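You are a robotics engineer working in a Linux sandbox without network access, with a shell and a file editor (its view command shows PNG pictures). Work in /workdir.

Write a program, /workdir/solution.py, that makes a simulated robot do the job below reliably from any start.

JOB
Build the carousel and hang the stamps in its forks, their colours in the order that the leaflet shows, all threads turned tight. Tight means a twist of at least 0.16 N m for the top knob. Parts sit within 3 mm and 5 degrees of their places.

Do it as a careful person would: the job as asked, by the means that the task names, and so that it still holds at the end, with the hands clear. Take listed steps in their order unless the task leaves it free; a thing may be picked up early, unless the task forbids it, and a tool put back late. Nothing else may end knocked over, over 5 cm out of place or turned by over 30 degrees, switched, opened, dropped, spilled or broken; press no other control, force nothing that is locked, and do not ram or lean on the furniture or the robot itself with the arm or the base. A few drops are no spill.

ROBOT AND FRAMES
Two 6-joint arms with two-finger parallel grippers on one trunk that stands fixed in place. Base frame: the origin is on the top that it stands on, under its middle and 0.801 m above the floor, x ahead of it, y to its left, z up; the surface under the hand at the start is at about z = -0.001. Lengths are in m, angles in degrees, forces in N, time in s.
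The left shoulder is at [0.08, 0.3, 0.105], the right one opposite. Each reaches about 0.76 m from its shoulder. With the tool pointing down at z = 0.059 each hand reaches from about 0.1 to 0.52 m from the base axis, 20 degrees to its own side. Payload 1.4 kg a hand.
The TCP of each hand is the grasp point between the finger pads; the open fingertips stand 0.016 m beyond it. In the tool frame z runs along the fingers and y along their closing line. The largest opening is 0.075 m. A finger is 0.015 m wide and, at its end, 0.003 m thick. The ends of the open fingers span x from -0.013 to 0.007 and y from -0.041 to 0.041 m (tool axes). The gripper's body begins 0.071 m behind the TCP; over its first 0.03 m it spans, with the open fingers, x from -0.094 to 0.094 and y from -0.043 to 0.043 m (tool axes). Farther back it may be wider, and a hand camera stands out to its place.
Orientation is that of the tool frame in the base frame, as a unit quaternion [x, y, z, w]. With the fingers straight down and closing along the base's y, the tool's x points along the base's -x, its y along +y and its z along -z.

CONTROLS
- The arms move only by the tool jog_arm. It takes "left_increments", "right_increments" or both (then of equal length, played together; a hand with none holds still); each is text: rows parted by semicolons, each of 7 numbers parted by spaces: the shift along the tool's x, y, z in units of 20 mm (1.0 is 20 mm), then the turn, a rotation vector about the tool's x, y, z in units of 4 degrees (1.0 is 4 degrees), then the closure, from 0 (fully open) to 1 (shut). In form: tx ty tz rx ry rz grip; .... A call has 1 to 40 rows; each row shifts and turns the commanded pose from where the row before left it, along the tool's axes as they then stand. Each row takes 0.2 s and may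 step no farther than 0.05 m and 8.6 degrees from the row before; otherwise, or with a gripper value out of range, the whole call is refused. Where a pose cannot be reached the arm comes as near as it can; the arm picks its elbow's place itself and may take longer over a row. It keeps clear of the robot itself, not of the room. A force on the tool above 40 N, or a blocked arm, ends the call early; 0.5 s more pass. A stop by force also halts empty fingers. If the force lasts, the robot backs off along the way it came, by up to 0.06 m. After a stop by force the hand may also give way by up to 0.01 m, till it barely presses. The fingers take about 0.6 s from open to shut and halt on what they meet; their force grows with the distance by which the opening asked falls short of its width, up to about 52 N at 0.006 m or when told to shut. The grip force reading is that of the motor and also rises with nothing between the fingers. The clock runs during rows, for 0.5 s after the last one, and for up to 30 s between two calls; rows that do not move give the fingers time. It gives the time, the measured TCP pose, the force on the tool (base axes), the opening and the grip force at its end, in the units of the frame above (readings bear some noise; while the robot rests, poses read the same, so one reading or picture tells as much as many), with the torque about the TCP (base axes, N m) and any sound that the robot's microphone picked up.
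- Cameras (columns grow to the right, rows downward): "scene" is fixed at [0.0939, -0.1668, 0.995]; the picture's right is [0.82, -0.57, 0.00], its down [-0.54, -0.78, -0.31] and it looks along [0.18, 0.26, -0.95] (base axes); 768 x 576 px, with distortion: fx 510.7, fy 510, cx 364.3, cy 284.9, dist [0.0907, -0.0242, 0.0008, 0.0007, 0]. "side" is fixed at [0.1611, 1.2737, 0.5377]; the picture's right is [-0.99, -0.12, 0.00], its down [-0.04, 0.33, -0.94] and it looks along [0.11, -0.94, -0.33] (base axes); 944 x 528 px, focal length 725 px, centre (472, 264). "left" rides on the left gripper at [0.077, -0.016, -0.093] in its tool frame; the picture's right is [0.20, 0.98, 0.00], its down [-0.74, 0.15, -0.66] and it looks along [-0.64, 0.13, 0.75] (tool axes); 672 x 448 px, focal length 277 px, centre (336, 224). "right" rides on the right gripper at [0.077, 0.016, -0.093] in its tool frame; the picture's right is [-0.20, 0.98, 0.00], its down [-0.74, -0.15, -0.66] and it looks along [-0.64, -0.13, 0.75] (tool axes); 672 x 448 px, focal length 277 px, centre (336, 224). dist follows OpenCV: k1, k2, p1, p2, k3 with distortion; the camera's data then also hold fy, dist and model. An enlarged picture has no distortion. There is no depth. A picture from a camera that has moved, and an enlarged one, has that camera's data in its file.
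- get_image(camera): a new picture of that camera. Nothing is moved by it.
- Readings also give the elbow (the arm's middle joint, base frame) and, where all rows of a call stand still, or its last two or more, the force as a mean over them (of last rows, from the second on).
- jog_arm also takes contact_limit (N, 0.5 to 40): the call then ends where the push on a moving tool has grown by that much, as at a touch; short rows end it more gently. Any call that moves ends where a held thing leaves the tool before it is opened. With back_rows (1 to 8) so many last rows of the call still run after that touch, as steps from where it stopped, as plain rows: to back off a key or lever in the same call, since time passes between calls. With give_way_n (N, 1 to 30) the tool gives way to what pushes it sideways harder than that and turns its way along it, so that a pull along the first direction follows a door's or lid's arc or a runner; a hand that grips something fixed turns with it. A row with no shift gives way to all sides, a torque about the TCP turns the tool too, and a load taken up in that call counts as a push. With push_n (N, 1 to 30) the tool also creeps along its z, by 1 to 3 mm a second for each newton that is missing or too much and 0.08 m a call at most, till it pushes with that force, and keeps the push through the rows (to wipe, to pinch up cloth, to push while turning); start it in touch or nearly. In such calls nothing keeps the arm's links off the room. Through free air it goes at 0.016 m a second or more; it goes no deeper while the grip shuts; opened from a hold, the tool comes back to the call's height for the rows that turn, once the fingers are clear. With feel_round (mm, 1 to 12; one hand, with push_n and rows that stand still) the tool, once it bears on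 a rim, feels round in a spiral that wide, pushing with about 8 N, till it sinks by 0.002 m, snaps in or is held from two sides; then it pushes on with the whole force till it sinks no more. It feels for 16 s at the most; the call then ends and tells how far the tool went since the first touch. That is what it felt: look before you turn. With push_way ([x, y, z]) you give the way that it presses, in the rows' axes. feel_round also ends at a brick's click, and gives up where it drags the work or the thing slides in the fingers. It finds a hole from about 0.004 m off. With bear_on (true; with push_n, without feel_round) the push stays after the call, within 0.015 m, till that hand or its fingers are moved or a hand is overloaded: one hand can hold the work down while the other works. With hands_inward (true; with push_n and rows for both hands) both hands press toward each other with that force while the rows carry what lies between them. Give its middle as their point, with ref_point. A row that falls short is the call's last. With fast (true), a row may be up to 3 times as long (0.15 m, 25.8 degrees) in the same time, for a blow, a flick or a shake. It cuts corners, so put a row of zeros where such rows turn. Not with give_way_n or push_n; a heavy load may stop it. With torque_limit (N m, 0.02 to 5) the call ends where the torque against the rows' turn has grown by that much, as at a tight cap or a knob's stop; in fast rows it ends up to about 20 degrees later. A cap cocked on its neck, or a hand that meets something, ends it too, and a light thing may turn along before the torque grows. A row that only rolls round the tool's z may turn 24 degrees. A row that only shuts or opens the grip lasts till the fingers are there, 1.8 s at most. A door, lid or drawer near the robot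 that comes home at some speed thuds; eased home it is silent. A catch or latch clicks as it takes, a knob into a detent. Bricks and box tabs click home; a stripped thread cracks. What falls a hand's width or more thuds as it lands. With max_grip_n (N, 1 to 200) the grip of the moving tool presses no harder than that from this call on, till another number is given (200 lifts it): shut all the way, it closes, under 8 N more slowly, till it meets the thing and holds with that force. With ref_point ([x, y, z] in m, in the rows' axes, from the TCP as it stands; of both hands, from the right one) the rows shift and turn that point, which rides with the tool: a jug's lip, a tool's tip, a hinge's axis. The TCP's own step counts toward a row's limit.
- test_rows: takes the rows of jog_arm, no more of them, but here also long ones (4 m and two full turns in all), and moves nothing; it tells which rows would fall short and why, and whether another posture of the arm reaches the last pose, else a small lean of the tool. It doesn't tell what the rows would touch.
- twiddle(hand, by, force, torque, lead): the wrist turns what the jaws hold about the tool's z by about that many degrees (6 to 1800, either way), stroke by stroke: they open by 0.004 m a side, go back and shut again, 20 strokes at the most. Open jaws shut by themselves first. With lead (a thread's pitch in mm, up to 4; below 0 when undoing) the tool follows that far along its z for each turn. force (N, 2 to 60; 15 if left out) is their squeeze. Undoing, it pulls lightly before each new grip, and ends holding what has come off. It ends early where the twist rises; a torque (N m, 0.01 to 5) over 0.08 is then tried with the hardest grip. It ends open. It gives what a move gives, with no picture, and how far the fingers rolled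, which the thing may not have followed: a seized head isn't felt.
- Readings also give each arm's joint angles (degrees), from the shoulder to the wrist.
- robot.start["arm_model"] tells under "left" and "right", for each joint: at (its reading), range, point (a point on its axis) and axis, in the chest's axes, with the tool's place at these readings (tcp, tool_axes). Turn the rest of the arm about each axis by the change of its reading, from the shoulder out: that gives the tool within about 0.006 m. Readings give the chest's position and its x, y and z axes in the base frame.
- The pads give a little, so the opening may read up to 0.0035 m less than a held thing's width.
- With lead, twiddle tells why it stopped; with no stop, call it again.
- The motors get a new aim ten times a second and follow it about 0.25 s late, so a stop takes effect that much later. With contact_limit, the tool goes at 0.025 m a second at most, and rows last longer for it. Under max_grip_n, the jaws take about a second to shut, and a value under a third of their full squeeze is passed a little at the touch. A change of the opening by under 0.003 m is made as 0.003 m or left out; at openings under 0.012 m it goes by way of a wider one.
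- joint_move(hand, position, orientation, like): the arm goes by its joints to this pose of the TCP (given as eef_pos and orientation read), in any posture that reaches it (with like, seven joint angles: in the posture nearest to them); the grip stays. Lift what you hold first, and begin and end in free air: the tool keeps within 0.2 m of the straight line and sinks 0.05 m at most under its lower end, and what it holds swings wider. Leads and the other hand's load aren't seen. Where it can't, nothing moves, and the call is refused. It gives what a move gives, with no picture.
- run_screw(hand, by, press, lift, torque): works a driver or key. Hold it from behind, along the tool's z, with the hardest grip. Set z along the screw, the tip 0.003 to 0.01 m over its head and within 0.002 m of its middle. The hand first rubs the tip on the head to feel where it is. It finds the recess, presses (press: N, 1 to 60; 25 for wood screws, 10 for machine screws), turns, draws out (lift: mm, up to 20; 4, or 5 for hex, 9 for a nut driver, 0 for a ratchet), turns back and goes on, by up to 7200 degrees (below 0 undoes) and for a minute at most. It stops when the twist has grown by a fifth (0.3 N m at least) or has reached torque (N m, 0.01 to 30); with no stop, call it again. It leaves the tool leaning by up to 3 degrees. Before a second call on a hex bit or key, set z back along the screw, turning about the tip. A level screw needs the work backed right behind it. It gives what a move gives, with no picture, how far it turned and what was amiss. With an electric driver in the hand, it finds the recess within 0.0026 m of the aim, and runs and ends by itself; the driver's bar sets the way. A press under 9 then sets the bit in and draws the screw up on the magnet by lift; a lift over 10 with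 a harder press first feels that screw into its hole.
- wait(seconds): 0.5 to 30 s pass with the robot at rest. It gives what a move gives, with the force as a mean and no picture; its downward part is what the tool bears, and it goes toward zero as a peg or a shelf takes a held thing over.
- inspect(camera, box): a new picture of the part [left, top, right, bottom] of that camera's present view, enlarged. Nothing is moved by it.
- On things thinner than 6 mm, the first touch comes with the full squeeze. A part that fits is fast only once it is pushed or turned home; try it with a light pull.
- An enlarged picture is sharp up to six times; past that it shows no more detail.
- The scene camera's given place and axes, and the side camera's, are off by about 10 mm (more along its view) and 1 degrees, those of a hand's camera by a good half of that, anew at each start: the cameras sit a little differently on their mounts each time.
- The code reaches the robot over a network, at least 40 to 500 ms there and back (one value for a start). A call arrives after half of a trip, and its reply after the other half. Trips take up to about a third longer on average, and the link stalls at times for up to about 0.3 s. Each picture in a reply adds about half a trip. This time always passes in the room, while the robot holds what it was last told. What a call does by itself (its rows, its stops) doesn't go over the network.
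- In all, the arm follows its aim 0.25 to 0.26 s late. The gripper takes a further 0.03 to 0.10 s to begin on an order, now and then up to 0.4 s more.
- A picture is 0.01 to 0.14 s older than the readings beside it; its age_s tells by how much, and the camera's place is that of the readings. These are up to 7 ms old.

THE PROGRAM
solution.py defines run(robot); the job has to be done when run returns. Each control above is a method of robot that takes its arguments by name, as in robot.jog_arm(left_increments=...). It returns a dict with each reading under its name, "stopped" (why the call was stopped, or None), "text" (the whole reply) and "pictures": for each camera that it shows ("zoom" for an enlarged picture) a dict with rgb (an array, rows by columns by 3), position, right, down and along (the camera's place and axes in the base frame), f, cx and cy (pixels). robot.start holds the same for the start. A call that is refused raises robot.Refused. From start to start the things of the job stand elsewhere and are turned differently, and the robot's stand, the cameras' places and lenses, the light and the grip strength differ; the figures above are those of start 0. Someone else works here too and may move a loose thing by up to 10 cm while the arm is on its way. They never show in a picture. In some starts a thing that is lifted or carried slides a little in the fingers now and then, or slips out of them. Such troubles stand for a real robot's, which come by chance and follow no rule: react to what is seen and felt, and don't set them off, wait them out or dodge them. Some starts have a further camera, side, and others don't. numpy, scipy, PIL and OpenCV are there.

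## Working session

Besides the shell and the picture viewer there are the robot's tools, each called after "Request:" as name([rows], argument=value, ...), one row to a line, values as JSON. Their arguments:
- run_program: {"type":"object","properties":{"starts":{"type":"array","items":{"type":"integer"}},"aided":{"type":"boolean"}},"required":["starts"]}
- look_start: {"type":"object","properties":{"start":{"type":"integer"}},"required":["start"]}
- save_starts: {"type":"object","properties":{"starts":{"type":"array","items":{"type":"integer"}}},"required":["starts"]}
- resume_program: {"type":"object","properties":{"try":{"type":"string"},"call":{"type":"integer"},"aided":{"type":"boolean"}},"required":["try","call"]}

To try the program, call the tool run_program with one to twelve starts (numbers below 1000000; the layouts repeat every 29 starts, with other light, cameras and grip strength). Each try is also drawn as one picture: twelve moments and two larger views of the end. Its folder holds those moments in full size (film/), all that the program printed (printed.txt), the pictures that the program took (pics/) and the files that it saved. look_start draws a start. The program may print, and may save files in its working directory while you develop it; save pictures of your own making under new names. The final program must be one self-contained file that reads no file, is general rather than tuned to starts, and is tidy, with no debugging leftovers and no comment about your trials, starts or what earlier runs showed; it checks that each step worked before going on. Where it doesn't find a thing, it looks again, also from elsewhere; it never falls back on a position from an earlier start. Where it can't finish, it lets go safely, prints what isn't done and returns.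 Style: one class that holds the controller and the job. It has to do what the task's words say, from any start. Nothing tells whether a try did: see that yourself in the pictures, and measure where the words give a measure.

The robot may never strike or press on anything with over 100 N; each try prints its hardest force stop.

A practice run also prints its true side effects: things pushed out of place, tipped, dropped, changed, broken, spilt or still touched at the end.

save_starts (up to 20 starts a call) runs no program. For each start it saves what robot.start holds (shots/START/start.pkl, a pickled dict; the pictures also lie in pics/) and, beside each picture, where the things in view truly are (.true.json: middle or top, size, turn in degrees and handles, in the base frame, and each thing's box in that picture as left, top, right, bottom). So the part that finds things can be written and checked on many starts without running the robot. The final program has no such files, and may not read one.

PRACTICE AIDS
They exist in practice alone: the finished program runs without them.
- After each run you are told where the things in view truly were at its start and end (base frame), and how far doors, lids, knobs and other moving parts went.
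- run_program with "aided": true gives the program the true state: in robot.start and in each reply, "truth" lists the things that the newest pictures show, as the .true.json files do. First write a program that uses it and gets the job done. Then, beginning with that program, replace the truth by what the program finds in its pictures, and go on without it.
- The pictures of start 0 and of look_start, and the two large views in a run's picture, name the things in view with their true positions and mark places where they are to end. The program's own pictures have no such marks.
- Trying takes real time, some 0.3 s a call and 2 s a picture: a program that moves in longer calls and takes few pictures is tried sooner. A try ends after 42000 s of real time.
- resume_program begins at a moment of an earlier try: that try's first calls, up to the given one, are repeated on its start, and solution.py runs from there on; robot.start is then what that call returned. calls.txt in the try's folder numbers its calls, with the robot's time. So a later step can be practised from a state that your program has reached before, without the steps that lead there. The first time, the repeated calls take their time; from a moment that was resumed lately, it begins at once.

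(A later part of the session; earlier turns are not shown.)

```bash
cd /workdir && cat src/22_search.py src/25_calib.py
```

```text
# ------------------------------------------------------------- finding things

def tones_of(rgb):
    return np.log(np.asarray(rgb, np.float32) + 12)


def balanced_tones(view):
    """The view's colours, with the light's strength and cast judged from the wooden top."""
    pixels = view.rgb[::8, ::8].reshape(-1, 3)
    red, green, blue = tones_of(pixels).T
    wooden = (np.abs(red - green - 0.17) < 0.11) & (np.abs(green - blue - 0.3) < 0.13)
    gain = WOOD / np.median(pixels[wooden], 0) if wooden.sum() > 100 else 1
    return tones_of(cv2.GaussianBlur(view.rgb, (0, 0), 0.8) * gain)


def studied(view):
    view.tones, view.edges = balanced_tones(view), {}
    return view


def colour_distance(tones, paint):
    """How unlike a paint the tones are: a squared distance in units of the usual spread."""
    wanted = tones_of(PAINTS[paint])
    grey, chroma = unit(np.ones(3)), hue_of(wanted)
    axes = np.array([grey / 0.7, unit(chroma) / (0.08 + 0.2 * norm(chroma)),
                     np.cross(grey, unit(chroma)) / (0.06 + 0.08 * norm(chroma))], np.float32)
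    return np.square((tones - wanted) @ axes.T) @ np.ones(3, np.float32)


def level_map(view, height, step):
    """A grid of places on a level, and the tones that the view has there."""
    ticks = np.arange(-1.2 * view.radius, 1.2 * view.radius, step)
    middle = on_level(view, project(view, view.aim), height)
    places = middle + np.stack(np.meshgrid(ticks, ticks, 0), -1)[:, :, 0]
    pixels = project(view, places)
    tones = sample(view.tones, pixels)
    tones[~in_frame(view, pixels)] = tones_of(WOOD)
    return places, tones


def uneven_places(view):
    """The places that are perhaps, likely and surely not flat wood.

    At a board's edge both hue and shade change, unlike at a shadow's.
    """
    def slope(image):
        return norm(np.gradient(cv2.GaussianBlur(image, (0, 0), 1.3), axis=(0, 1)), axis=(0, 3))

    places, tones = level_map(view, BOARD / 2, 2 * MM)
    edges = np.minimum(slope(tones) / 0.03, slope(hue_of(tones)) / 0.006)
    other = norm(hue_of(tones - tones_of(WOOD)), axis=2) > 0.17
    unseen = ~in_frame(view, project(view, places))
    return [places[other | unseen | (edges > level)] for level in (1.1, 1.5, 1.9)]


def machines_in(view):
    """Points that cover the large dark things ahead of the robot, taken to be low machines."""
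    places, tones = level_map(view, 0.012, 5 * MM)
    unlike = tones - tones_of(WOOD)
    dark = (norm(hue_of(unlike), axis=2) > 0.25) & (unlike.mean(2) < -0.2) & (places[..., 0] > 0.28)
    solid = cv2.morphologyEx(np.uint8(dark), cv2.MORPH_OPEN, np.ones((7, 3)))
    _, labels = cv2.connectedComponents(solid)
    large = places[(labels > 0) & (np.bincount(labels.ravel())[labels] * (5 * MM) ** 2 > 0.016)]
    return np.vstack([large + rise * UP for rise in (0, 0.008, 0.016)])


def patches(paint, size, tones):
    """How clearly each place of a map is the middle of a round patch of a paint."""
    like = np.exp(-0.5 * colour_distance(tones, paint))
    inner, outer = (cv2.GaussianBlur(like, (0, 0), share * size) for share in (0.55, 1.3))
    return 25 * (inner - outer)


def bores(tones):
    """How clearly each place of a map in millimetres is a tube's end: dark within an even ring."""
    light, radii = tones.mean(2), np.hypot(*np.mgrid[-8:9, -8:9])
    ring = np.uint8(np.abs(radii - 6.55) < 0.75)
    low, high = cv2.erode(light, ring), cv2.dilate(light, ring)
    return (low - cv2.dilate(light, np.uint8(radii < 2.3))) / (high - low + 0.15)


def spots(views, height, step, clearness):
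    """The views and the places on a level that stand out in them, the clearest first."""
    found, aims = [], np.array([view.aim[:2] for view in views])
    for own, view in enumerate(views):
        places, tones = level_map(view, height, step)
        levels = clearness(tones)
        peaks = (levels >= cv2.dilate(levels, np.ones((7, 7)))) & (levels > 1)
        for level, place in zip(levels[peaks], places[peaks]):
            distances = norm(aims - place[:2], axis=1)
            if distances[own] < distances.min() + 0.02:
                found.append((level, view, place))
    return [spot[1:] for spot in sorted(found, key=lambda spot: -spot[0])]


@lru_cache(maxsize=None)
def resting_poses(kind, fallen):
    """The poses in which a thing can stand, or lie, on a level top: a list for each of its sides."""
    sides = []
    for axis, angle in KINDS[kind].falls if fallen else [(X, 0)]:
        pose = turn(axis, angle)
        cloud = apply(pose, shape_of(kind).cloud)
        period = 360 if angle % 180 else KINDS[kind].period or 1
        step = min(12, np.degrees(10 * MM / np.ptp(cloud[:, :2], axis=0).max()))
        sides.append([shift(-cloud[:, 2].min() * UP) @ turn(UP, yaw) @ pose
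                      for yaw in np.arange(0, period, step)])
    return sides


def set_down(kind, pose):
    """The pose shifted till the thing touches the level z = 0, with its middle over the origin."""
    shape = shape_of(kind)
    return shift(-np.r_[apply(pose, shape.middle)[:2], apply(pose, shape.cloud)[:, 2].min()]) @ pose


def nearest_rest(kind, pose):
    """The pose into which a thing settles when it is set down."""
    ups = [apply(pose @ turn(UP, yaw), turn(axis, angle)[2, :3]) - pose[:3, 3]
           for axis, angle in [(X, 0)] + KINDS[kind].falls
           for yaw in range(0, 360, KINDS[kind].period or 2)]
    up = max(ups, key=lambda way: way[2])
    return set_down(kind, turn(np.cross(up, UP), np.degrees(np.arccos(min(up[2], 1)))) @ pose)


def grounded(view, kind, pose):
    """The pose, shifted along the line of sight if it lies below the work top or over a board."""
    lowest = apply(pose, shape_of(kind).cloud)[:, 2].min()
    sight = apply(pose, shape_of(kind).middle) - view.eye
    return shift(sight * (np.clip(lowest, 0, BOARD) - lowest) / sight[2]) @ pose


def propped(kind, match):
    """The best match near a poor one, for a thing that may rest aslant on something."""
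    view, middle = match.view, shape_of(kind).middle
    tip = partial(turn, about=apply(match.pose, middle))
    poses = [grounded(view, kind, tip(heading(way), tilt) @ tip(UP, spin) @ match.pose)
             for tilt, way, spin in product((8, 16, 24), range(0, 360, 30), (0, -6, 6))]
    return best_match(view, guise(kind, match.pose), poses, (), [0.006] * 3 + [5] * 3, middle)


def has_sheen(view, pose):
    """Whether the picture shows a lying tube's grey band, ending on all sides, on three in wood."""
    def tone(along, across):
        points = crest + MM * np.array(list(product(along, across))) @ [axis, aside]
        return np.median(sample(view.tones, project(view, points)[None])[0], 0)

    axis, length, width = pose[:3, 2], range(4, 68, 6), range(-3, 4)
    aside = unit(np.cross(axis, view.eye - pose[:3, 3]))
    crest = pose[:3, 3] + 0.009 * unit(np.cross(aside, axis) + UP)
    band = tone(length, width)
    steps = [tone(length, [-9]), tone(length, [9]), tone([-4], width), tone([72], width)] - band
    contrasts = norm(hue_of(steps), axis=1) + 0.14 * np.abs(steps.mean(1))
    wooden = steps @ unit(hue_of(tones_of(WOOD))) > 0.08
    return bool(norm(hue_of(band)) < 0.16 and contrasts.min() > 0.11 and wooden.sum() > 2)


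def has_its_paint(view, thing, pose, screens=()):
    """Whether the picture shows the thing's colour where the pose puts it; None if that is hidden."""
    skin = shape_of(thing.kind).skin[::3]
    points = apply(pose, skin[:, 0])
    front = points = points[(skin[:, 1] @ pose[:3, :3].T * unit(view.eye - points)).sum(1) > 0.4]
    for body, margin in [((thing.kind, pose), -0.12 * MM)] + [(body, MM) for body in screens]:
        points = points[~hidden(points, view.eye, *body, margin)]
    pixels = project(view, points)
    pixels = pixels[in_frame(view, pixels)]
    if len(pixels) < 4 + 0.3 * len(front):
        return None
    if thing.kind in FORKS or thing.kind == "tube":
        return not is_lying(pose) or has_sheen(view, pose)
    tone = np.median(sample(view.tones, pixels[None])[0], 0)
    rivals = STAMP_PAINTS if "stamp" in thing.kind else [thing.paint]
    least = min(colour_distance(tone, paint) for paint in rivals)
    return bool(colour_distance(tone, thing.paint) <= min(least, 12))


def leads_for(views, thing, fallen):
    """The views and places where a standing, or a fallen, thing may be, the likeliest first."""
    kind = KINDS[thing.kind]
    if thing.kind == "tube" and not fallen:
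        return spots(views, TUBE + BOARD / 2, MM, bores)
    step = min(kind.radius / 3, 0.005)
    return spots(views, BOARD / 2 + (0.011 if fallen else kind.spot), step,
                 partial(patches, thing.paint, kind.radius / step))


def search(views, thing, fallen, allowed):
    """The matches for a loose thing in the views, at places that the test allows."""
    kind, shape, found = KINDS[thing.kind], shape_of(thing.kind), []
    leads = [lead for lead in leads_for(views, thing, fallen) if allowed(lead[1])]
    leads, reach = leads[:20 if thing.paint in GREYS else 6], 0.008 + kind.radius / 2
    for (view, place), rests in product(leads, resting_poses(thing.kind, fallen)):
        body, guesses = guise(thing.kind, rests[0]), []
        for rest in rests:
            spot = apply(rest, kind.spot * UP)
            guess = shift(on_level(view, project(view, place), spot[2] + BOARD / 2) - spot) @ rest
            if in_frame(view, project(view, apply(guess, shape.cloud[::9]))).mean() > 0.85:
                guesses.append(rough_match(view, body, guess, (), reach))
        found += [fine_match(view, body, guess, (), RESTING, shape.middle)
                  for score, guess in sorted(guesses, key=lambda pair: -pair[0])[:2] if score > 0.45]
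    return [match for match in found if allowed(apply(match.pose, kind.spot * UP))
            and has_its_paint(match.view, thing, match.pose)]


def close_search(view, thing, allowed):
    """The matches in a close view that rest flat and, if these are poor, those that rest aslant.

    An upright pose is a little favoured, as from above it may look like the one upside down.
    """
    flat = best_first(search([view], thing, False, allowed) + search([view], thing, True, allowed))
    aslant = [propped(thing.kind, match) for match in flat[:6] if flat[0].score < 0.7]
    aslant = [match for match in aslant if has_its_paint(view, thing, match.pose)]
    for match in flat + aslant:
        match.score += 0.05 * (lean(match.pose) < 40)
    return best_first(flat), best_first(aslant)


# -------------------------------------------------------------------- leaflet

def sheet_frame(points):
    """The leaning sheet among the points: x to its right, y up it, z towards the reader."""
    points = points[(np.abs(points - (0.6, 0, 0.28)) < (0.35, 0.7, 0.17)).all(1)]
    rng, members = np.random.default_rng(0), points[:0]
    for _ in range(400 if len(points) > 30 else 0):
        a, b, c = rng.choice(points, 3, replace=False)
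        normal = unit(np.cross(b - a, c - a))
        near = points[np.abs((points - a) @ normal) < 4 * MM]
        if 0.25 < abs(normal[2]) < 0.75 and len(near) > len(members):
            members = near
    if len(members) < 30:
        return None
    frame = shift(np.percentile(members, (3, 97), axis=0).mean(0))
    normal = np.linalg.svd(members - members.mean(0), full_matrices=False)[2][2]
    normal *= np.sign(normal[2])
    right = unit(np.cross(UP, normal))
    frame[:3, :3] = np.c_[right, np.cross(normal, right), normal]
    return shift(normal * (normal @ (members.mean(0) - frame[:3, 3]))) @ frame


def flattened(view, frame, half, step):
    """The tones of a square of the sheet, row 0 lowest, with the paper's colour evened out."""
    ticks = np.arange(-half, half, step)
    grid = np.dstack([*np.meshgrid(ticks, ticks), np.zeros((len(ticks),) * 2)])
    pixels = project(view, apply(frame, grid))
    rgb, shown = sample(view.rgb, pixels).astype(float), in_frame(view, pixels)
    rgb[~shown] = paper = np.percentile(rgb[shown], 75, axis=0) if shown.any() else PAPER
    return tones_of(rgb * PAPER / paper)


def dark_drawings(view, frame):
    """The frames of the sheet's darkest drawings; the view from above is among them."""
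    tones = flattened(view, frame, 0.24, 2 * MM)
    dark = np.exp(-0.25 * colour_distance(tones, "bottle green"))
    blob = cv2.GaussianBlur(dark, (0, 0), 7) - cv2.GaussianBlur(dark, (0, 0), 16)
    rows, columns = np.nonzero((blob >= cv2.dilate(blob, np.ones((25, 25)))) & (blob > 0.02))
    order = np.argsort(-blob[rows, columns])[:5]
    return [frame @ shift((2 * MM * columns[k] - 0.24, 2 * MM * rows[k] - 0.24, 0)) for k in order]


def read_plan(view, frame):
    """Each wheel's colours, anticlockwise, if the drawing there is the view from above."""
    tones = flattened(view, frame, 0.065, 0.5 * MM)
    distances = np.array([colour_distance(tones, paint) for paint in STAMP_PAINTS])
    bright = [paint not in ("black", "white") for paint in STAMP_PAINTS]
    heads = np.max([cv2.GaussianBlur(np.exp(-0.3 * one), (0, 0), 5) for one in distances[bright]], 0)
    middle, reach, best = len(heads) // 2, 26, (0, None)
    for scale in np.arange(0.3, 0.56, 0.01) / (0.5 * MM):
        rings, sums = [], []
        for name, count in FORKS.items():
            angles = np.radians(np.arange(0, 360, 2).reshape(count, -1).T)
            ring = np.round(scale * FORK_RADIUS[name] * np.dstack([np.sin(angles), np.cos(angles)]))
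            rings.append(ring.astype(int) + middle - reach)
            sums.append(np.array([sum(heads[r:r + 2 * reach, c:c + 2 * reach] for r, c in places)
                                  for places in rings[-1]]))
        total = sum(part.max(0) for part in sums)
        at = np.unravel_index(total.argmax(), total.shape)
        if total[at] > best[0]:
            best = total[at], np.vstack([ring[part[:, at[0], at[1]].argmax()] + at
                                         for ring, part in zip(rings, sums)])
    if best[1] is None:
        return None
    costs = np.array([np.median(distances[:, r - 4:r + 5, c - 4:c + 5], (1, 2)) for r, c in best[1]])
    places, paints = linear_sum_assignment(costs)
    if costs[places, paints].max() > 9:
        return None
    names = iter(np.array(list(STAMP_PAINTS))[paints].tolist())
    return {name: [next(names) for _ in range(count)] for name, count in FORKS.items()}


# ------------------------------------------------------------------ obstacles

def planes_of(corners, pose):
    return np.unique(ConvexHull(apply(pose, corners * MM)).equations.round(6), axis=0)


def robot_fixtures(pose):
    """The arms' bases and the camera's mast."""
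    mast = np.vstack([lathe((30, 0), sides=8), lathe((30, 700), sides=8) - 300 * X])
    bases = [block((-41, 41), (-105, 105), (-105, -52)) + arm_base(hand) / MM for hand in SIDE]
    return [planes_of(part, pose) for part in bases + [mast, lathe((55, 0), (50, 70), sides=12)]]


def desk_fixtures(drawing):
    """The leaflet on its riser, the machines beside it and the shelf, from the drawing's frame."""
    edge = apply(drawing, (0.125 - drawing[2, 3]) / drawing[2, 1] * Y)
    pose = shift(edge * (1, 1, 0)) @ turn(UP, bearing(-drawing[:3, 2]))
    sheet = np.array([(x, y, z) for x, z in ((0, 125), (175, 430), (250, 125)) for y in (-120, 310)])
    riser = [block((-29, 250), (-154, 350), (125, 141)), block((-29, 250), (-154, -135), (0, 141)),
             block((-29, 250), (332, 350), (0, 141))]
    machines = [block((5, 400), (-900, -154), (0, 110)), block((-10, 400), (350, 900), (0, 45))]
    shelf = [block((160, 400), (-900, 900), (0, 500)), block((-30, 400), (-900, 900), (500, 800))]
    return [planes_of(part, pose) for part in [sheet] + riser + machines + shelf]


def distance_to(fixtures, points):
    return np.min([(points @ planes[:, :3].T + planes[:, 3]).max(-1) for planes in fixtures], 0)


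def row_of_balls(start, end, radius, count):
    return np.c_[np.linspace(start, end, count), np.full(count, radius)]


@lru_cache(maxsize=64)
def gripper_balls(hand, opening):
    """Balls, as rows of centre and radius, that cover the gripper and its camera."""
    rows = [row_of_balls((0.087, -0.018 * SIDE[hand], -0.104), 0 * X, 0.019, 1),
            row_of_balls((0, 0, -0.125), (0.075, -0.016 * SIDE[hand], -0.108), 0.009, 6),
            row_of_balls((-0.044, 0, -0.105), (-0.044, 0, -0.185), 0.032, 4)]
    for y in (-0.034, -0.012, 0.012, 0.034):
        rows.append(row_of_balls((-0.08, y, -0.077), (-0.006, y, -0.077), 0.018, 5))
    for side in (1, -1):
        cloud = shape_of(side).cloud + side * opening / 2 * Y
        near = cloud[:, 2] > -0.02
        points = np.vstack([thinned(cloud[near], 6 * MM), thinned(cloud[~near], 15 * MM),
                            cloud[ConvexHull(cloud).vertices]])
        rows.append(np.c_[points, np.full(len(points), -FINGER_LEEWAY)])
    return np.vstack(rows)


def moved_balls(pose, balls):
    return np.c_[apply(pose, balls[:, :3]), balls[:, 3]]


def link_balls(frames):
    """Balls that cover an arm: those of its base and upper arm, and those of the rest."""
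    places = frames[:, :3, 3]
    near = [row_of_balls(places[0] - 0.07 * UP, places[1], 0.05, 3),
            row_of_balls(places[1], places[2], 0.042, 8)]
    bend = apply(frames[2], -0.06 * X)
    far = [row_of_balls(bend, places[3], 0.04, 8), row_of_balls(places[3], places[4], 0.038, 3),
           moved_balls(frames[4], row_of_balls(-0.04 * X, -0.072 * X, 0.036, 2))]
    return np.vstack(near), np.vstack(far)


# ---------------------------------------------------------------- calibration

def features(view):
    """The rays, in the camera's frame, and the descriptors of a view's keypoints."""
    sift = cv2.SIFT_create(1200, contrastThreshold=0.012, enable_precise_upscale=True)
    keys, described = sift.detectAndCompute(cv2.cvtColor(view.rgb, cv2.COLOR_RGB2GRAY), None)
    if len(keys) < 2:
        return np.tile(UP, (2, 1)), np.zeros((2, 128), np.float32)
    rays = rays_of(view, np.array([key.pt for key in keys]) + 0.5) @ view.pose[:3, :3]
    return rays, np.sqrt(described / described.sum(1, keepdims=True))


def tie_points(views):
    """Keypoints that two views share, as rows of both views' numbers and both rays."""
    found, rows = [features(view) for view in views], []
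    for i, j in combinations(range(len(views)), 2):
        if norm(views[i].eye - views[j].eye) < 0.03:
            continue
        likeness = found[i][1] @ found[j][1].T
        best = np.arange(len(likeness)), likeness.argmax(1)
        first, likeness[best] = likeness[best], -1
        pairs = np.c_[found[i][0], found[j][0][best[1]]]
        on_gripper = norm(pairs[:, :3] - pairs[:, 3:], axis=1) < 0.015
        pairs = pairs[(1 - first < 0.6 * (1 - likeness.max(1))) & ~on_gripper]
        if len(pairs) < 12:
            continue
        _, agree = cv2.findEssentialMat(pairs[:, :2] / pairs[:, 2:3], pairs[:, 3:5] / pairs[:, 5:],
                                        np.eye(3), cv2.USAC_FAST, 0.99, 0.003, 300)
        if agree is not None and agree.sum() >= 12:
            kept = np.random.default_rng(0).permutation(pairs[agree.ravel() > 0])[:60]
            rows += [(i, j, *pair) for pair in kept]
    return np.array(rows).reshape(-1, 8)


def stand_of(hand, errors):
    """The move that takes an arm's base from where it is told to be to where it is."""
    return nudge(shift(arm_base(hand)), errors) @ shift(-arm_base(hand))


def camera_model(view, errors):
    """A camera's true pose for the given errors, and how it changes with them.

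    A fixed camera has the six errors of its mount. A hand's camera has six more each
    for the arm's joints, for the arm's base and for the joints' play in this view.
    """
    if view.camera not in SIDE:
        return nudge(view.told, errors), np.eye(6)
    mount, joints, base, play = errors.reshape(4, 6)
    frames, axes = arm_frames(view.camera, view.joints + joints + play)
    pose = frames[-1] @ nudge(view.mount, mount)
    by_mount = np.kron(np.eye(2), frames[-1, :3, :3])
    by_joint = np.c_[np.radians(np.cross(axes, pose[:3, 3] - frames[:6, :3, 3])), axes].T
    by_base = leverage(pose[:3, 3] - arm_base(view.camera))
    return stand_of(view.camera, base) @ pose, np.c_[by_mount, by_joint, by_base, by_joint]


def adjust(views, tips):
    """Find the errors of the mounts and joints that make the views agree.

    tips holds, for each hand, where its camera sees the point between the fingertips.
    The views are set right. The result is each camera's errors and the points that were seen.
    """
    ties = tie_points(views)
    i, j = ties[:, :2].astype(int).T
    block_of = {"scene": np.arange(6), "left": np.arange(6, 24), "right": np.arange(24, 42)}
    doubt = np.r_[SCENE_DOUBT, HAND_DOUBT, HAND_DOUBT, np.tile(JOINT_PLAY, len(views))]
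    focal = np.array([min(view.f, 800) for view in views])
    errors = np.zeros(len(doubt))
    for tolerance in (30, 20, 10, 5, 2.5, 1.5, 1, 0.7, 0.5, 0.4, 0.4, 0.4):
        poses, slopes = np.zeros((len(views), 4, 4)), np.zeros((len(views), 6, len(errors)))
        for k, view in enumerate(views):
            own = np.r_[block_of[view.camera], 42 + 6 * k + np.arange(6 * (view.camera in SIDE))]
            poses[k], slopes[k][:, own] = camera_model(view, errors[own])
            view.pose, view.eye = poses[k], poses[k, :3, 3]
        a = np.einsum("nij,nj->ni", poses[i, :3, :3], ties[:, 2:5])
        b = np.einsum("nij,nj->ni", poses[j, :3, :3], ties[:, 5:])
        base = poses[j, :3, 3] - poses[i, :3, 3]
        across_a, across_b, across = np.cross(b, base), np.cross(base, a), np.cross(a, b)
        scale = tolerance * np.hypot(norm(across_a, axis=1) / focal[i],
                                     norm(across_b, axis=1) / focal[j])
        misses = (across * base).sum(1) / scale
        sideways = across - unit(base) * (across * unit(base)).sum(1, keepdims=True)
        by_pose = np.zeros((len(ties), len(views), 6))
        by_pose[np.arange(len(ties)), i] = np.c_[-sideways, np.radians(np.cross(a, across_a))]
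        by_pose[np.arange(len(ties)), j] = np.c_[sideways, np.radians(np.cross(b, across_b))]
        trust = 1 / (1 + misses ** 2)
        rows = [by_pose.reshape(len(ties), 6 * len(views)) @ slopes.reshape(-1, len(errors))
                * (trust / scale)[:, None], np.diag(1 / doubt)]
        wants = [-misses * trust, -errors / doubt]
        for hand, (mount, seen) in tips.items():
            mount = nudge(mount, errors[block_of[hand][:6]])
            row = np.zeros((3, len(errors)))
            row[:, block_of[hand][:6]] = leverage(mount[:3, :3] @ seen)[:3]
            rows.append(row / (0.3 * MM))
            wants.append((FINGERTIPS - apply(mount, seen)) / (0.3 * MM))
        rows, wants = np.vstack(rows), np.concatenate(wants)
        errors = errors + np.linalg.solve(rows.T @ rows, rows.T @ wants)
    depth = -(across_a * across).sum(1) / (across ** 2).sum(1)
    sure = (np.abs(misses) < 1.5) & (norm(across, axis=1) > 0.3) & (depth > 0)
    points = (poses[i, :3, 3] + a * depth[:, None])[sure]
    return {camera: errors[own] for camera, own in block_of.items()}, points


def levelling(foot, views):
    """The move that stands the foot, as all the views show it, upright at z = 0."""
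    middle = shape_of("foot").middle
    for view in views:
        view.distance, view.edges = norm(view.eye - foot[:3, 3]), {}
    for reach, doubt in ((0.04, [0.015] * 3 + [2, 2, 0.1]), (0.005, [0.004] * 3 + [1, 1, 0.1])):
        matches = [fine_match(view, "foot", rough_match(view, "foot", foot, (), reach)[1], (), doubt,
                              middle) for view in views]
        frame, step = foot @ shift(middle), np.zeros(6)
        steps = [(offset(frame, match.pose @ shift(middle)), blurred(match.weight, VIEW_DOUBT))
                 for match in matches if match.score > 0.4]
        for spread in (1e4, 100, 30, 10):
            trusted = [(seen, weight / (1 + (seen - step) @ weight @ (seen - step) / spread))
                       for seen, weight in steps]
            total = sum(weight for _, weight in trusted) + np.diag(1 / np.square(doubt))
            step = np.linalg.solve(total, sum((weight @ seen for seen, weight in trusted), np.zeros(6)))
        foot = nudge(frame, step) @ shift(-middle)
    return shift(-foot[2, 3] * UP) @ upright(foot) @ inv(foot)


def blurred(weight, doubt):
    """The weight of a measurement to which a further error of that size is added."""
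    return weight @ inv(np.eye(6) + np.diag(np.square(doubt)) @ weight)
```

```bash
cd /workdir && cat src/30_motion.py; cat dev/bench.py; cat /tmp/b.py
```

```text
# ----------------------------------------------------------------- controller

def in_hand(thing):
    return isinstance(thing.holder, str)


class CarouselBuilder:
    """The controller and the job. A step that goes wrong raises RuntimeError and is tried anew."""

    def __init__(self, robot):
        self.robot, self.reply = robot, robot.start
        self.troubles = RuntimeError, ValueError, IndexError, cv2.error, robot.Refused
        self.arms = {}
        for hand in SIDE:
            mount = inv(self.told_pose(hand)) @ picture_pose(robot.start["pictures"][hand])
            self.arms[hand] = Record(aim=self.joints(hand), opening=FULL_OPENING,
                                     offsets=np.zeros(6), stand=np.eye(4), told_mount=mount,
                                     mount=mount, way_out=[], errand=parked(hand), setbacks=[])
        self.scene_error = np.eye(4)
        self.fixtures, self.floor, self.caution = robot_fixtures(np.eye(4)), 0.09, 0.045
        self.machines = np.array([-UP])
        self.things, self.unseen, self.unchecked, self.order, self.tight = [], [], [], {}, False
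        self.foot = self.new_thing("foot", "bottle green")

    def new_thing(self, kind, paint):
        name = f"{paint} stamp" if "stamp" in kind else kind
        thing = Record(number=len(self.things), name=name, kind=kind, paint=paint, pose=None,
                       grip=GRIPS.get(kind), holder=None, fork=None, doubtful=False,
                       rounds=0, moves=0, misses=[])
        self.things.append(thing)
        return thing

    # ------------------------------------------------------------- the arms' state

    def told_pose(self, hand):
        pose = shift(self.reply[hand + "_eef_pos"])
        pose[:3, :3] = Rotation.from_quat(self.reply[hand + "_orientation"]).as_matrix()
        return pose

    def joints(self, hand):
        return arm_joints(hand, self.told_pose(hand))

    def frames(self, hand, joints):
        return self.arms[hand].stand @ arm_frames(hand, joints + self.arms[hand].offsets)[0]

    def tool(self, hand):
        return self.frames(hand, self.joints(hand))[-1]

    def joints_for(self, hand, tool):
        return arm_joints(hand, inv(self.arms[hand].stand) @ tool) - self.arms[hand].offsets

    def width(self, hand):
        return self.reply[hand + "_width"]

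    def load(self, hand):
        return next((thing for thing in self.things if thing.holder == hand), None)

    # ----------------------------------------------------------- the things' state

    def frame_of(self, holder):
        """The pose of what holds a thing: a hand, another thing or, with None, the work top."""
        if holder is None:
            return np.eye(4)
        return self.tool(holder) if isinstance(holder, str) else self.pose_of(holder)

    def pose_of(self, thing):
        return self.frame_of(thing.holder) @ thing.pose

    def height_of(self, thing):
        return (self.pose_of(thing) - self.foot.pose)[2, 3]

    def put(self, thing, holder, pose):
        """Note where a thing is and what holds it."""
        thing.holder, thing.pose = holder, inv(self.frame_of(holder)) @ pose

    def known(self):
        return [thing for thing in self.things if thing.pose is not None]

    def part(self, kind):
        return next(thing for thing in self.things if thing.kind == kind)

    def held_by(self, holder):
        return [thing for thing in self.things if thing.holder == holder]

    def fitted(self):
        return [thing for thing in self.things if isinstance(thing.holder, Record)]

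    def loose(self):
        return [thing for thing in self.held_by(None) if thing is not self.foot]

    @contextmanager
    def supposing(self, thing, holder, pose):
        """Take a thing to be elsewhere for a moment."""
        before = thing.holder, thing.pose
        self.put(thing, holder, pose)
        try:
            yield
        finally:
            thing.holder, thing.pose = before

    # ------------------------------------------------------------------ clearance

    def obstacles(self, hand, without=(), working=False):
        """What a hand has to keep clear of.

        At work the other arm makes way, and the fingers may go down to the top.
        """
        clouds = [apply(self.pose_of(thing), shape_of(thing.kind).cloud) for thing in self.known()
                  if thing.holder != hand and thing not in without]
        frames = self.frames(OTHER[hand], parked(OTHER[hand]) if working else self.joints(OTHER[hand]))
        near, far = link_balls(frames)
        gripper = moved_balls(frames[-1], gripper_balls(OTHER[hand], self.arms[OTHER[hand]].opening))
        balls = np.vstack([near, far, gripper[gripper[:, 3] > 0], gripper[gripper[:, 3] < 0][::12]])
        return Record(tree=cKDTree(np.vstack(clouds + [self.machines])), balls=balls,
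                      floors=(BOARD, -1) if working else (self.floor, self.floor))

    def clearance(self, hand, joints, obstacles, opening=None, load=None):
        """The least gap between an arm in a posture, with its load, and anything else."""
        frames = self.frames(hand, joints)
        if opening is None:
            opening = load.grip.width if load else self.arms[hand].opening
        balls = gripper_balls(hand, opening)
        if load:
            points = apply(load.pose, shape_of(load.kind).cloud[::7])
            balls = np.vstack([balls, np.c_[points, np.zeros(len(points))]])
        near, far = link_balls(frames)
        balls = np.vstack([far, moved_balls(frames[-1], balls)])
        centres, radii = balls[:, :3], balls[:, 3]
        own = (cdist(centres, near[:, :3]) - near[:, 3]).min(1) + 0.004
        own[:len(far)] = 1
        things, _ = obstacles.tree.query(centres, eps=0.1, distance_upper_bound=0.06 + self.caution)
        other_arm = (cdist(centres, obstacles.balls[:, :3]) - obstacles.balls[:, 3]).min(1) - 0.01
        others = np.min([things, other_arm, distance_to(self.fixtures, centres)], 0)
        height = centres[:, 2] - np.where(radii > 0, *obstacles.floors)
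        return (np.min([own, others - self.caution, height], 0) - radii).min()

    def route(self, hand, goal, margin=MARGIN):
        """Postures that lead clear of everything to the goal, or None."""
        load, obstacles = self.load(hand), self.obstacles(hand)
        nodes = [self.joints(hand), goal]
        ends = [(end, self.clearance(hand, end, obstacles, load=load)) for end in nodes]
        for end in nodes[:2]:
            tool = self.frames(hand, end)[-1]
            back = -heading(bearing(-tool[:3, 0]))
            for away, up in ((0, 0.04), (0, 0.1), (0.05, 0.05), (0.1, 0.03), (0.1, 0.12), (0, 0.18)):
                nodes.append(self.joints_for(hand, shift(away * back + up * UP) @ tool))
        for outward, shape in product(-np.linspace(nodes[0][0], goal[0], 3), WAYPOINTS):
            nodes.append(posture(hand, outward, *shape))
        nodes = nodes[:2] + [np.clip(node, *(JOINT_RANGE + (4, -4)).T) for node in nodes[2:]]

        @lru_cache(maxsize=None)
        def free(i, j):
            share, length = 0, travel(nodes[i], nodes[j]) + 1e-6
            while share < 1:
                joints = nodes[i] + share * (nodes[j] - nodes[i])
                needed = min([margin] + [gap - 1.5 * MM + margin * travel(end, joints) / 0.075
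                                         for end, gap in ends])
                spare = self.clearance(hand, joints, obstacles, load=load) - needed
                if spare < 0:
                    return False
                share += np.clip(0.7 * spare, 0.008, 0.03) / length
            return True

        lengths = np.array([[travel(a, b) + 0.03 for b in nodes] for a in nodes])
        while True:
            way, before = [1], dijkstra(lengths, indices=0, return_predecessors=True)[1]
            if before[1] < 0:
                return None
            while way[0]:
                way.insert(0, before[way[0]])
            legs, postures = list(zip(way, way[1:])), [nodes[k] for k in way[1:]]
            passed = next((k for k, leg in enumerate(legs) if not free(*leg)), len(legs))
            if passed == len(legs):
                passed = self.permitted(hand, postures)
            if passed == len(legs):
                return postures
            lengths[legs[passed]] = lengths[legs[passed][::-1]] = np.inf

    def test(self, hand, postures):
        """What the robot has to say against going through the postures."""
        arm = self.arms[hand]
        steps = steps_through(hand, [arm.aim, *postures])
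        return self.robot.test_rows(**increments(hand, steps, arm.opening))["text"]

    def permitted(self, hand, postures):
        """How many of the postures an arm gets to, as the robot keeps clear of itself."""
        count, starts = 40 // len(postures), [self.arms[hand].aim] + postures
        aims = np.vstack([np.linspace(a, b, count + 1)[1:] for a, b in zip(starts, postures)])
        short = re.search(r"fall short: row (\d+)", self.test(hand, aims))
        return (int(short[1]) - 1) // count if short else len(postures)

    def reaches(self, hand, joints):
        """Whether the robot lets an arm stand in a posture, which it is asked where that is near it."""
        ahead = self.frames(hand, joints)[-1, 0, 3]
        return ahead > 0.23 or "no clear posture" not in self.test(hand, joints + np.outer((0, 1), SAG))

    def dislike(self, hand, joints):
        """The cost of postures near those in which something has gone wrong."""
        distances = [travel(joints, other) for other in self.arms[hand].setbacks]
        return sum((3 * np.exp(-(far / 0.07) ** 2) for far in distances), np.zeros(joints.shape[:-1]))

    # --------------------------------------------------------------------- motion

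    def play(self, hand, postures, stride=0.035):
        """Move through the postures, by about stride a row. Tell whether the move was completed."""
        arm, steps, completed = self.arms[hand], [], True
        for goal in postures:
            count = max(travel(arm.aim, goal) / stride, 1)
            while True:
                leg = steps_through(hand, np.linspace(arm.aim, goal, round(count) + 1))
                if norm(leg[:, :3], axis=1).max() < 0.048 and norm(leg[:, 3:], axis=1).max() < 8.3:
                    break
                count = 1.15 * count + 1
            steps, arm.aim = [*steps, *leg], goal
        while steps and completed:
            self.reply = self.robot.jog_arm(**increments(hand, steps[:40], arm.opening))
            completed = not (self.reply["stopped"] or "out of reach" in self.reply["text"])
            steps = steps[40:]
        if not completed:
            arm.aim = self.joints(hand)
        thing = self.load(hand)
        if thing and not self.holds(hand, thing):
            self.release(hand)
            raise RuntimeError(f"the {thing.name} slipped out of the fingers")
        return completed

    def back_out(self, hand):
        """Leave a narrow place by the way that was noted on going in."""
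        arm = self.arms[hand]
        while arm.way_out:
            self.glide(hand, arm.way_out.pop(0), 0.006)

    def go(self, hand, goal, opening=IDLE_OPENING):
        """Travel through free air to a posture, with the fingers so far open if they are empty."""
        arm = self.arms[hand]
        self.back_out(hand)
        arm.errand = goal
        if not self.load(hand) and opening != arm.opening:
            if opening < arm.opening:
                self.set_opening(hand, opening)
            arm.opening = opening
        elif travel(arm.aim, goal) < 0.01:
            return
        postures = self.route(hand, goal) or self.route(hand, goal, MARGIN / 3)
        if postures is None:
            raise RuntimeError(f"the {hand} arm has no free way")
        if not self.play(hand, postures):
            raise RuntimeError(f"the {hand} arm was stopped on its way")
        self.settle(hand, 0.7)

    def rest(self, hand, berth=PARKING[0]):
        """Swing an arm out of the way, but not beyond the work top if it holds something."""
        self.go(hand, posture(hand, *(CARRYING if self.load(hand) else berth)))

    def park(self, berth=PARKING[0]):
        for hand in SIDE:
            self.rest(hand, berth)

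    def glide(self, hand, goal, stride=0.008):
        """Move the tool straight to a pose. Tell whether the move was completed."""
        arm = self.arms[hand]
        start = self.frames(hand, arm.aim)[-1]
        step = offset(start, goal)
        count = int(max(norm(step[:3]) / stride, norm(step[3:]) / 5)) + 1
        postures = [self.joints_for(hand, nudge(start, step * (k + 1) / count)) for k in range(count)]
        if min(map(joint_margin, postures)) < -1:
            raise RuntimeError(f"the {hand} arm cannot reach")
        return self.play(hand, postures)

    def steer(self, hand, goal, stride=0.008, slack=1):
        """Glide to a pose till the soft joints come to rest there. Tell whether they did."""
        for _ in range(4):
            if not self.glide(hand, goal, stride):
                return False
            self.settle(hand, 0.45)
            miss = offset(self.tool(hand), goal)
            blocked = norm(self.reply[hand + "_contact_force"]) > BLOCKING_FORCE
            if blocked or norm(miss / (MM, MM, 1.6 * MM, 1, 1, 1)) < slack:
                break
        return norm(miss[:3]) < 3 * MM

    def settle(self, hand, share):
        """Learn from where the joints have come to rest what they are truly aiming at."""
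        arm = self.arms[hand]
        arm.aim = arm.aim + share * (self.joints(hand) - arm.aim)

    def set_opening(self, hand, opening):
        arm = self.arms[hand]
        arm.opening = opening
        self.play(hand, [arm.aim])

    def holds(self, hand, thing):
        return -0.007 < self.width(hand) - thing.grip.width < 0.009

    def release(self, hand):
        """Open the fingers a little, and leave the load where it is."""
        thing = self.load(hand)
        if thing:
            self.put(thing, None, self.pose_of(thing))
            self.arms[hand].way_out = []
            self.set_opening(hand, max(thing.grip.width, self.width(hand)) + RELEASE)
exec(open('dev/off.py').read())
cv2.setNumThreads(1)
def surveys():
    for d in sorted(glob.glob('runs/*/views/0125.pkl')):
        run=d.split('/')[1]
        if not os.path.exists(f'runs/{run}/marks.txt') or not os.path.exists(f'runs/{run}/views/0010.pkl'): continue
        yield run
def first(run):
    n=int(open(f'runs/{run}/marks.txt').readline().split()[0]); b=load_mark(run,n); vs={}
    for t in b.things: vars(t).setdefault('misses',[])
    for k in range(60,n):
        f=f'runs/{run}/views/{k:04d}.pkl'
        if os.path.exists(f):
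            d=pickle.load(open(f,'rb'))
            if d['camera']=='scene' and d['radius']==0.22 and d['aim'][2]==0.03: vs.setdefault(tuple(d['aim']),k)
    if run=='034_start68':
        t=[t for t in b.things if t.kind=='tube'][1]; t.pose=shift((0.2225,-0.1645,0.008))
    return b,[lv(run,k) for k in vs.values()]
exec(open('dev/bench.py').read())
for run in list(surveys())[int(sys.argv[1])::2]:
    b,views=first(run); true={t.number:t.pose for t in b.things}; out=[]
    for t in b.things[1:]: t.pose=None
    for t in b.things:
        mid=shape_of(t.kind).middle; P=apply(true[t.number],mid); al=partial(b.allows,t); ly=is_lying(true[t.number])
        d=lambda m:min(norm((apply(m.pose,mid)-apply(true[o.number],mid))[:2]) for o in b.things if o.name==t.name)<0.06
        ms=[search(views,t,f,al) for f in (False,True)]
        g=max([m.score for m in ms[int(ly)] if norm((apply(m.pose,mid)-P)[:2])<0.012],default=0); w=[max([m.score for m in x if not d(m)],default=0) for x in ms]
        if g<max(w)+0.2 or g<0.5 or max(w)>0.45 or t.kind=='tube': out.append('%s%s %.2f/%.2f,%.2f'%(t.name[:3],'_'*int(ly),g,*w))
        t.pose=true[t.number]
    print(run[4:],' | '.join(out),flush=True)
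```

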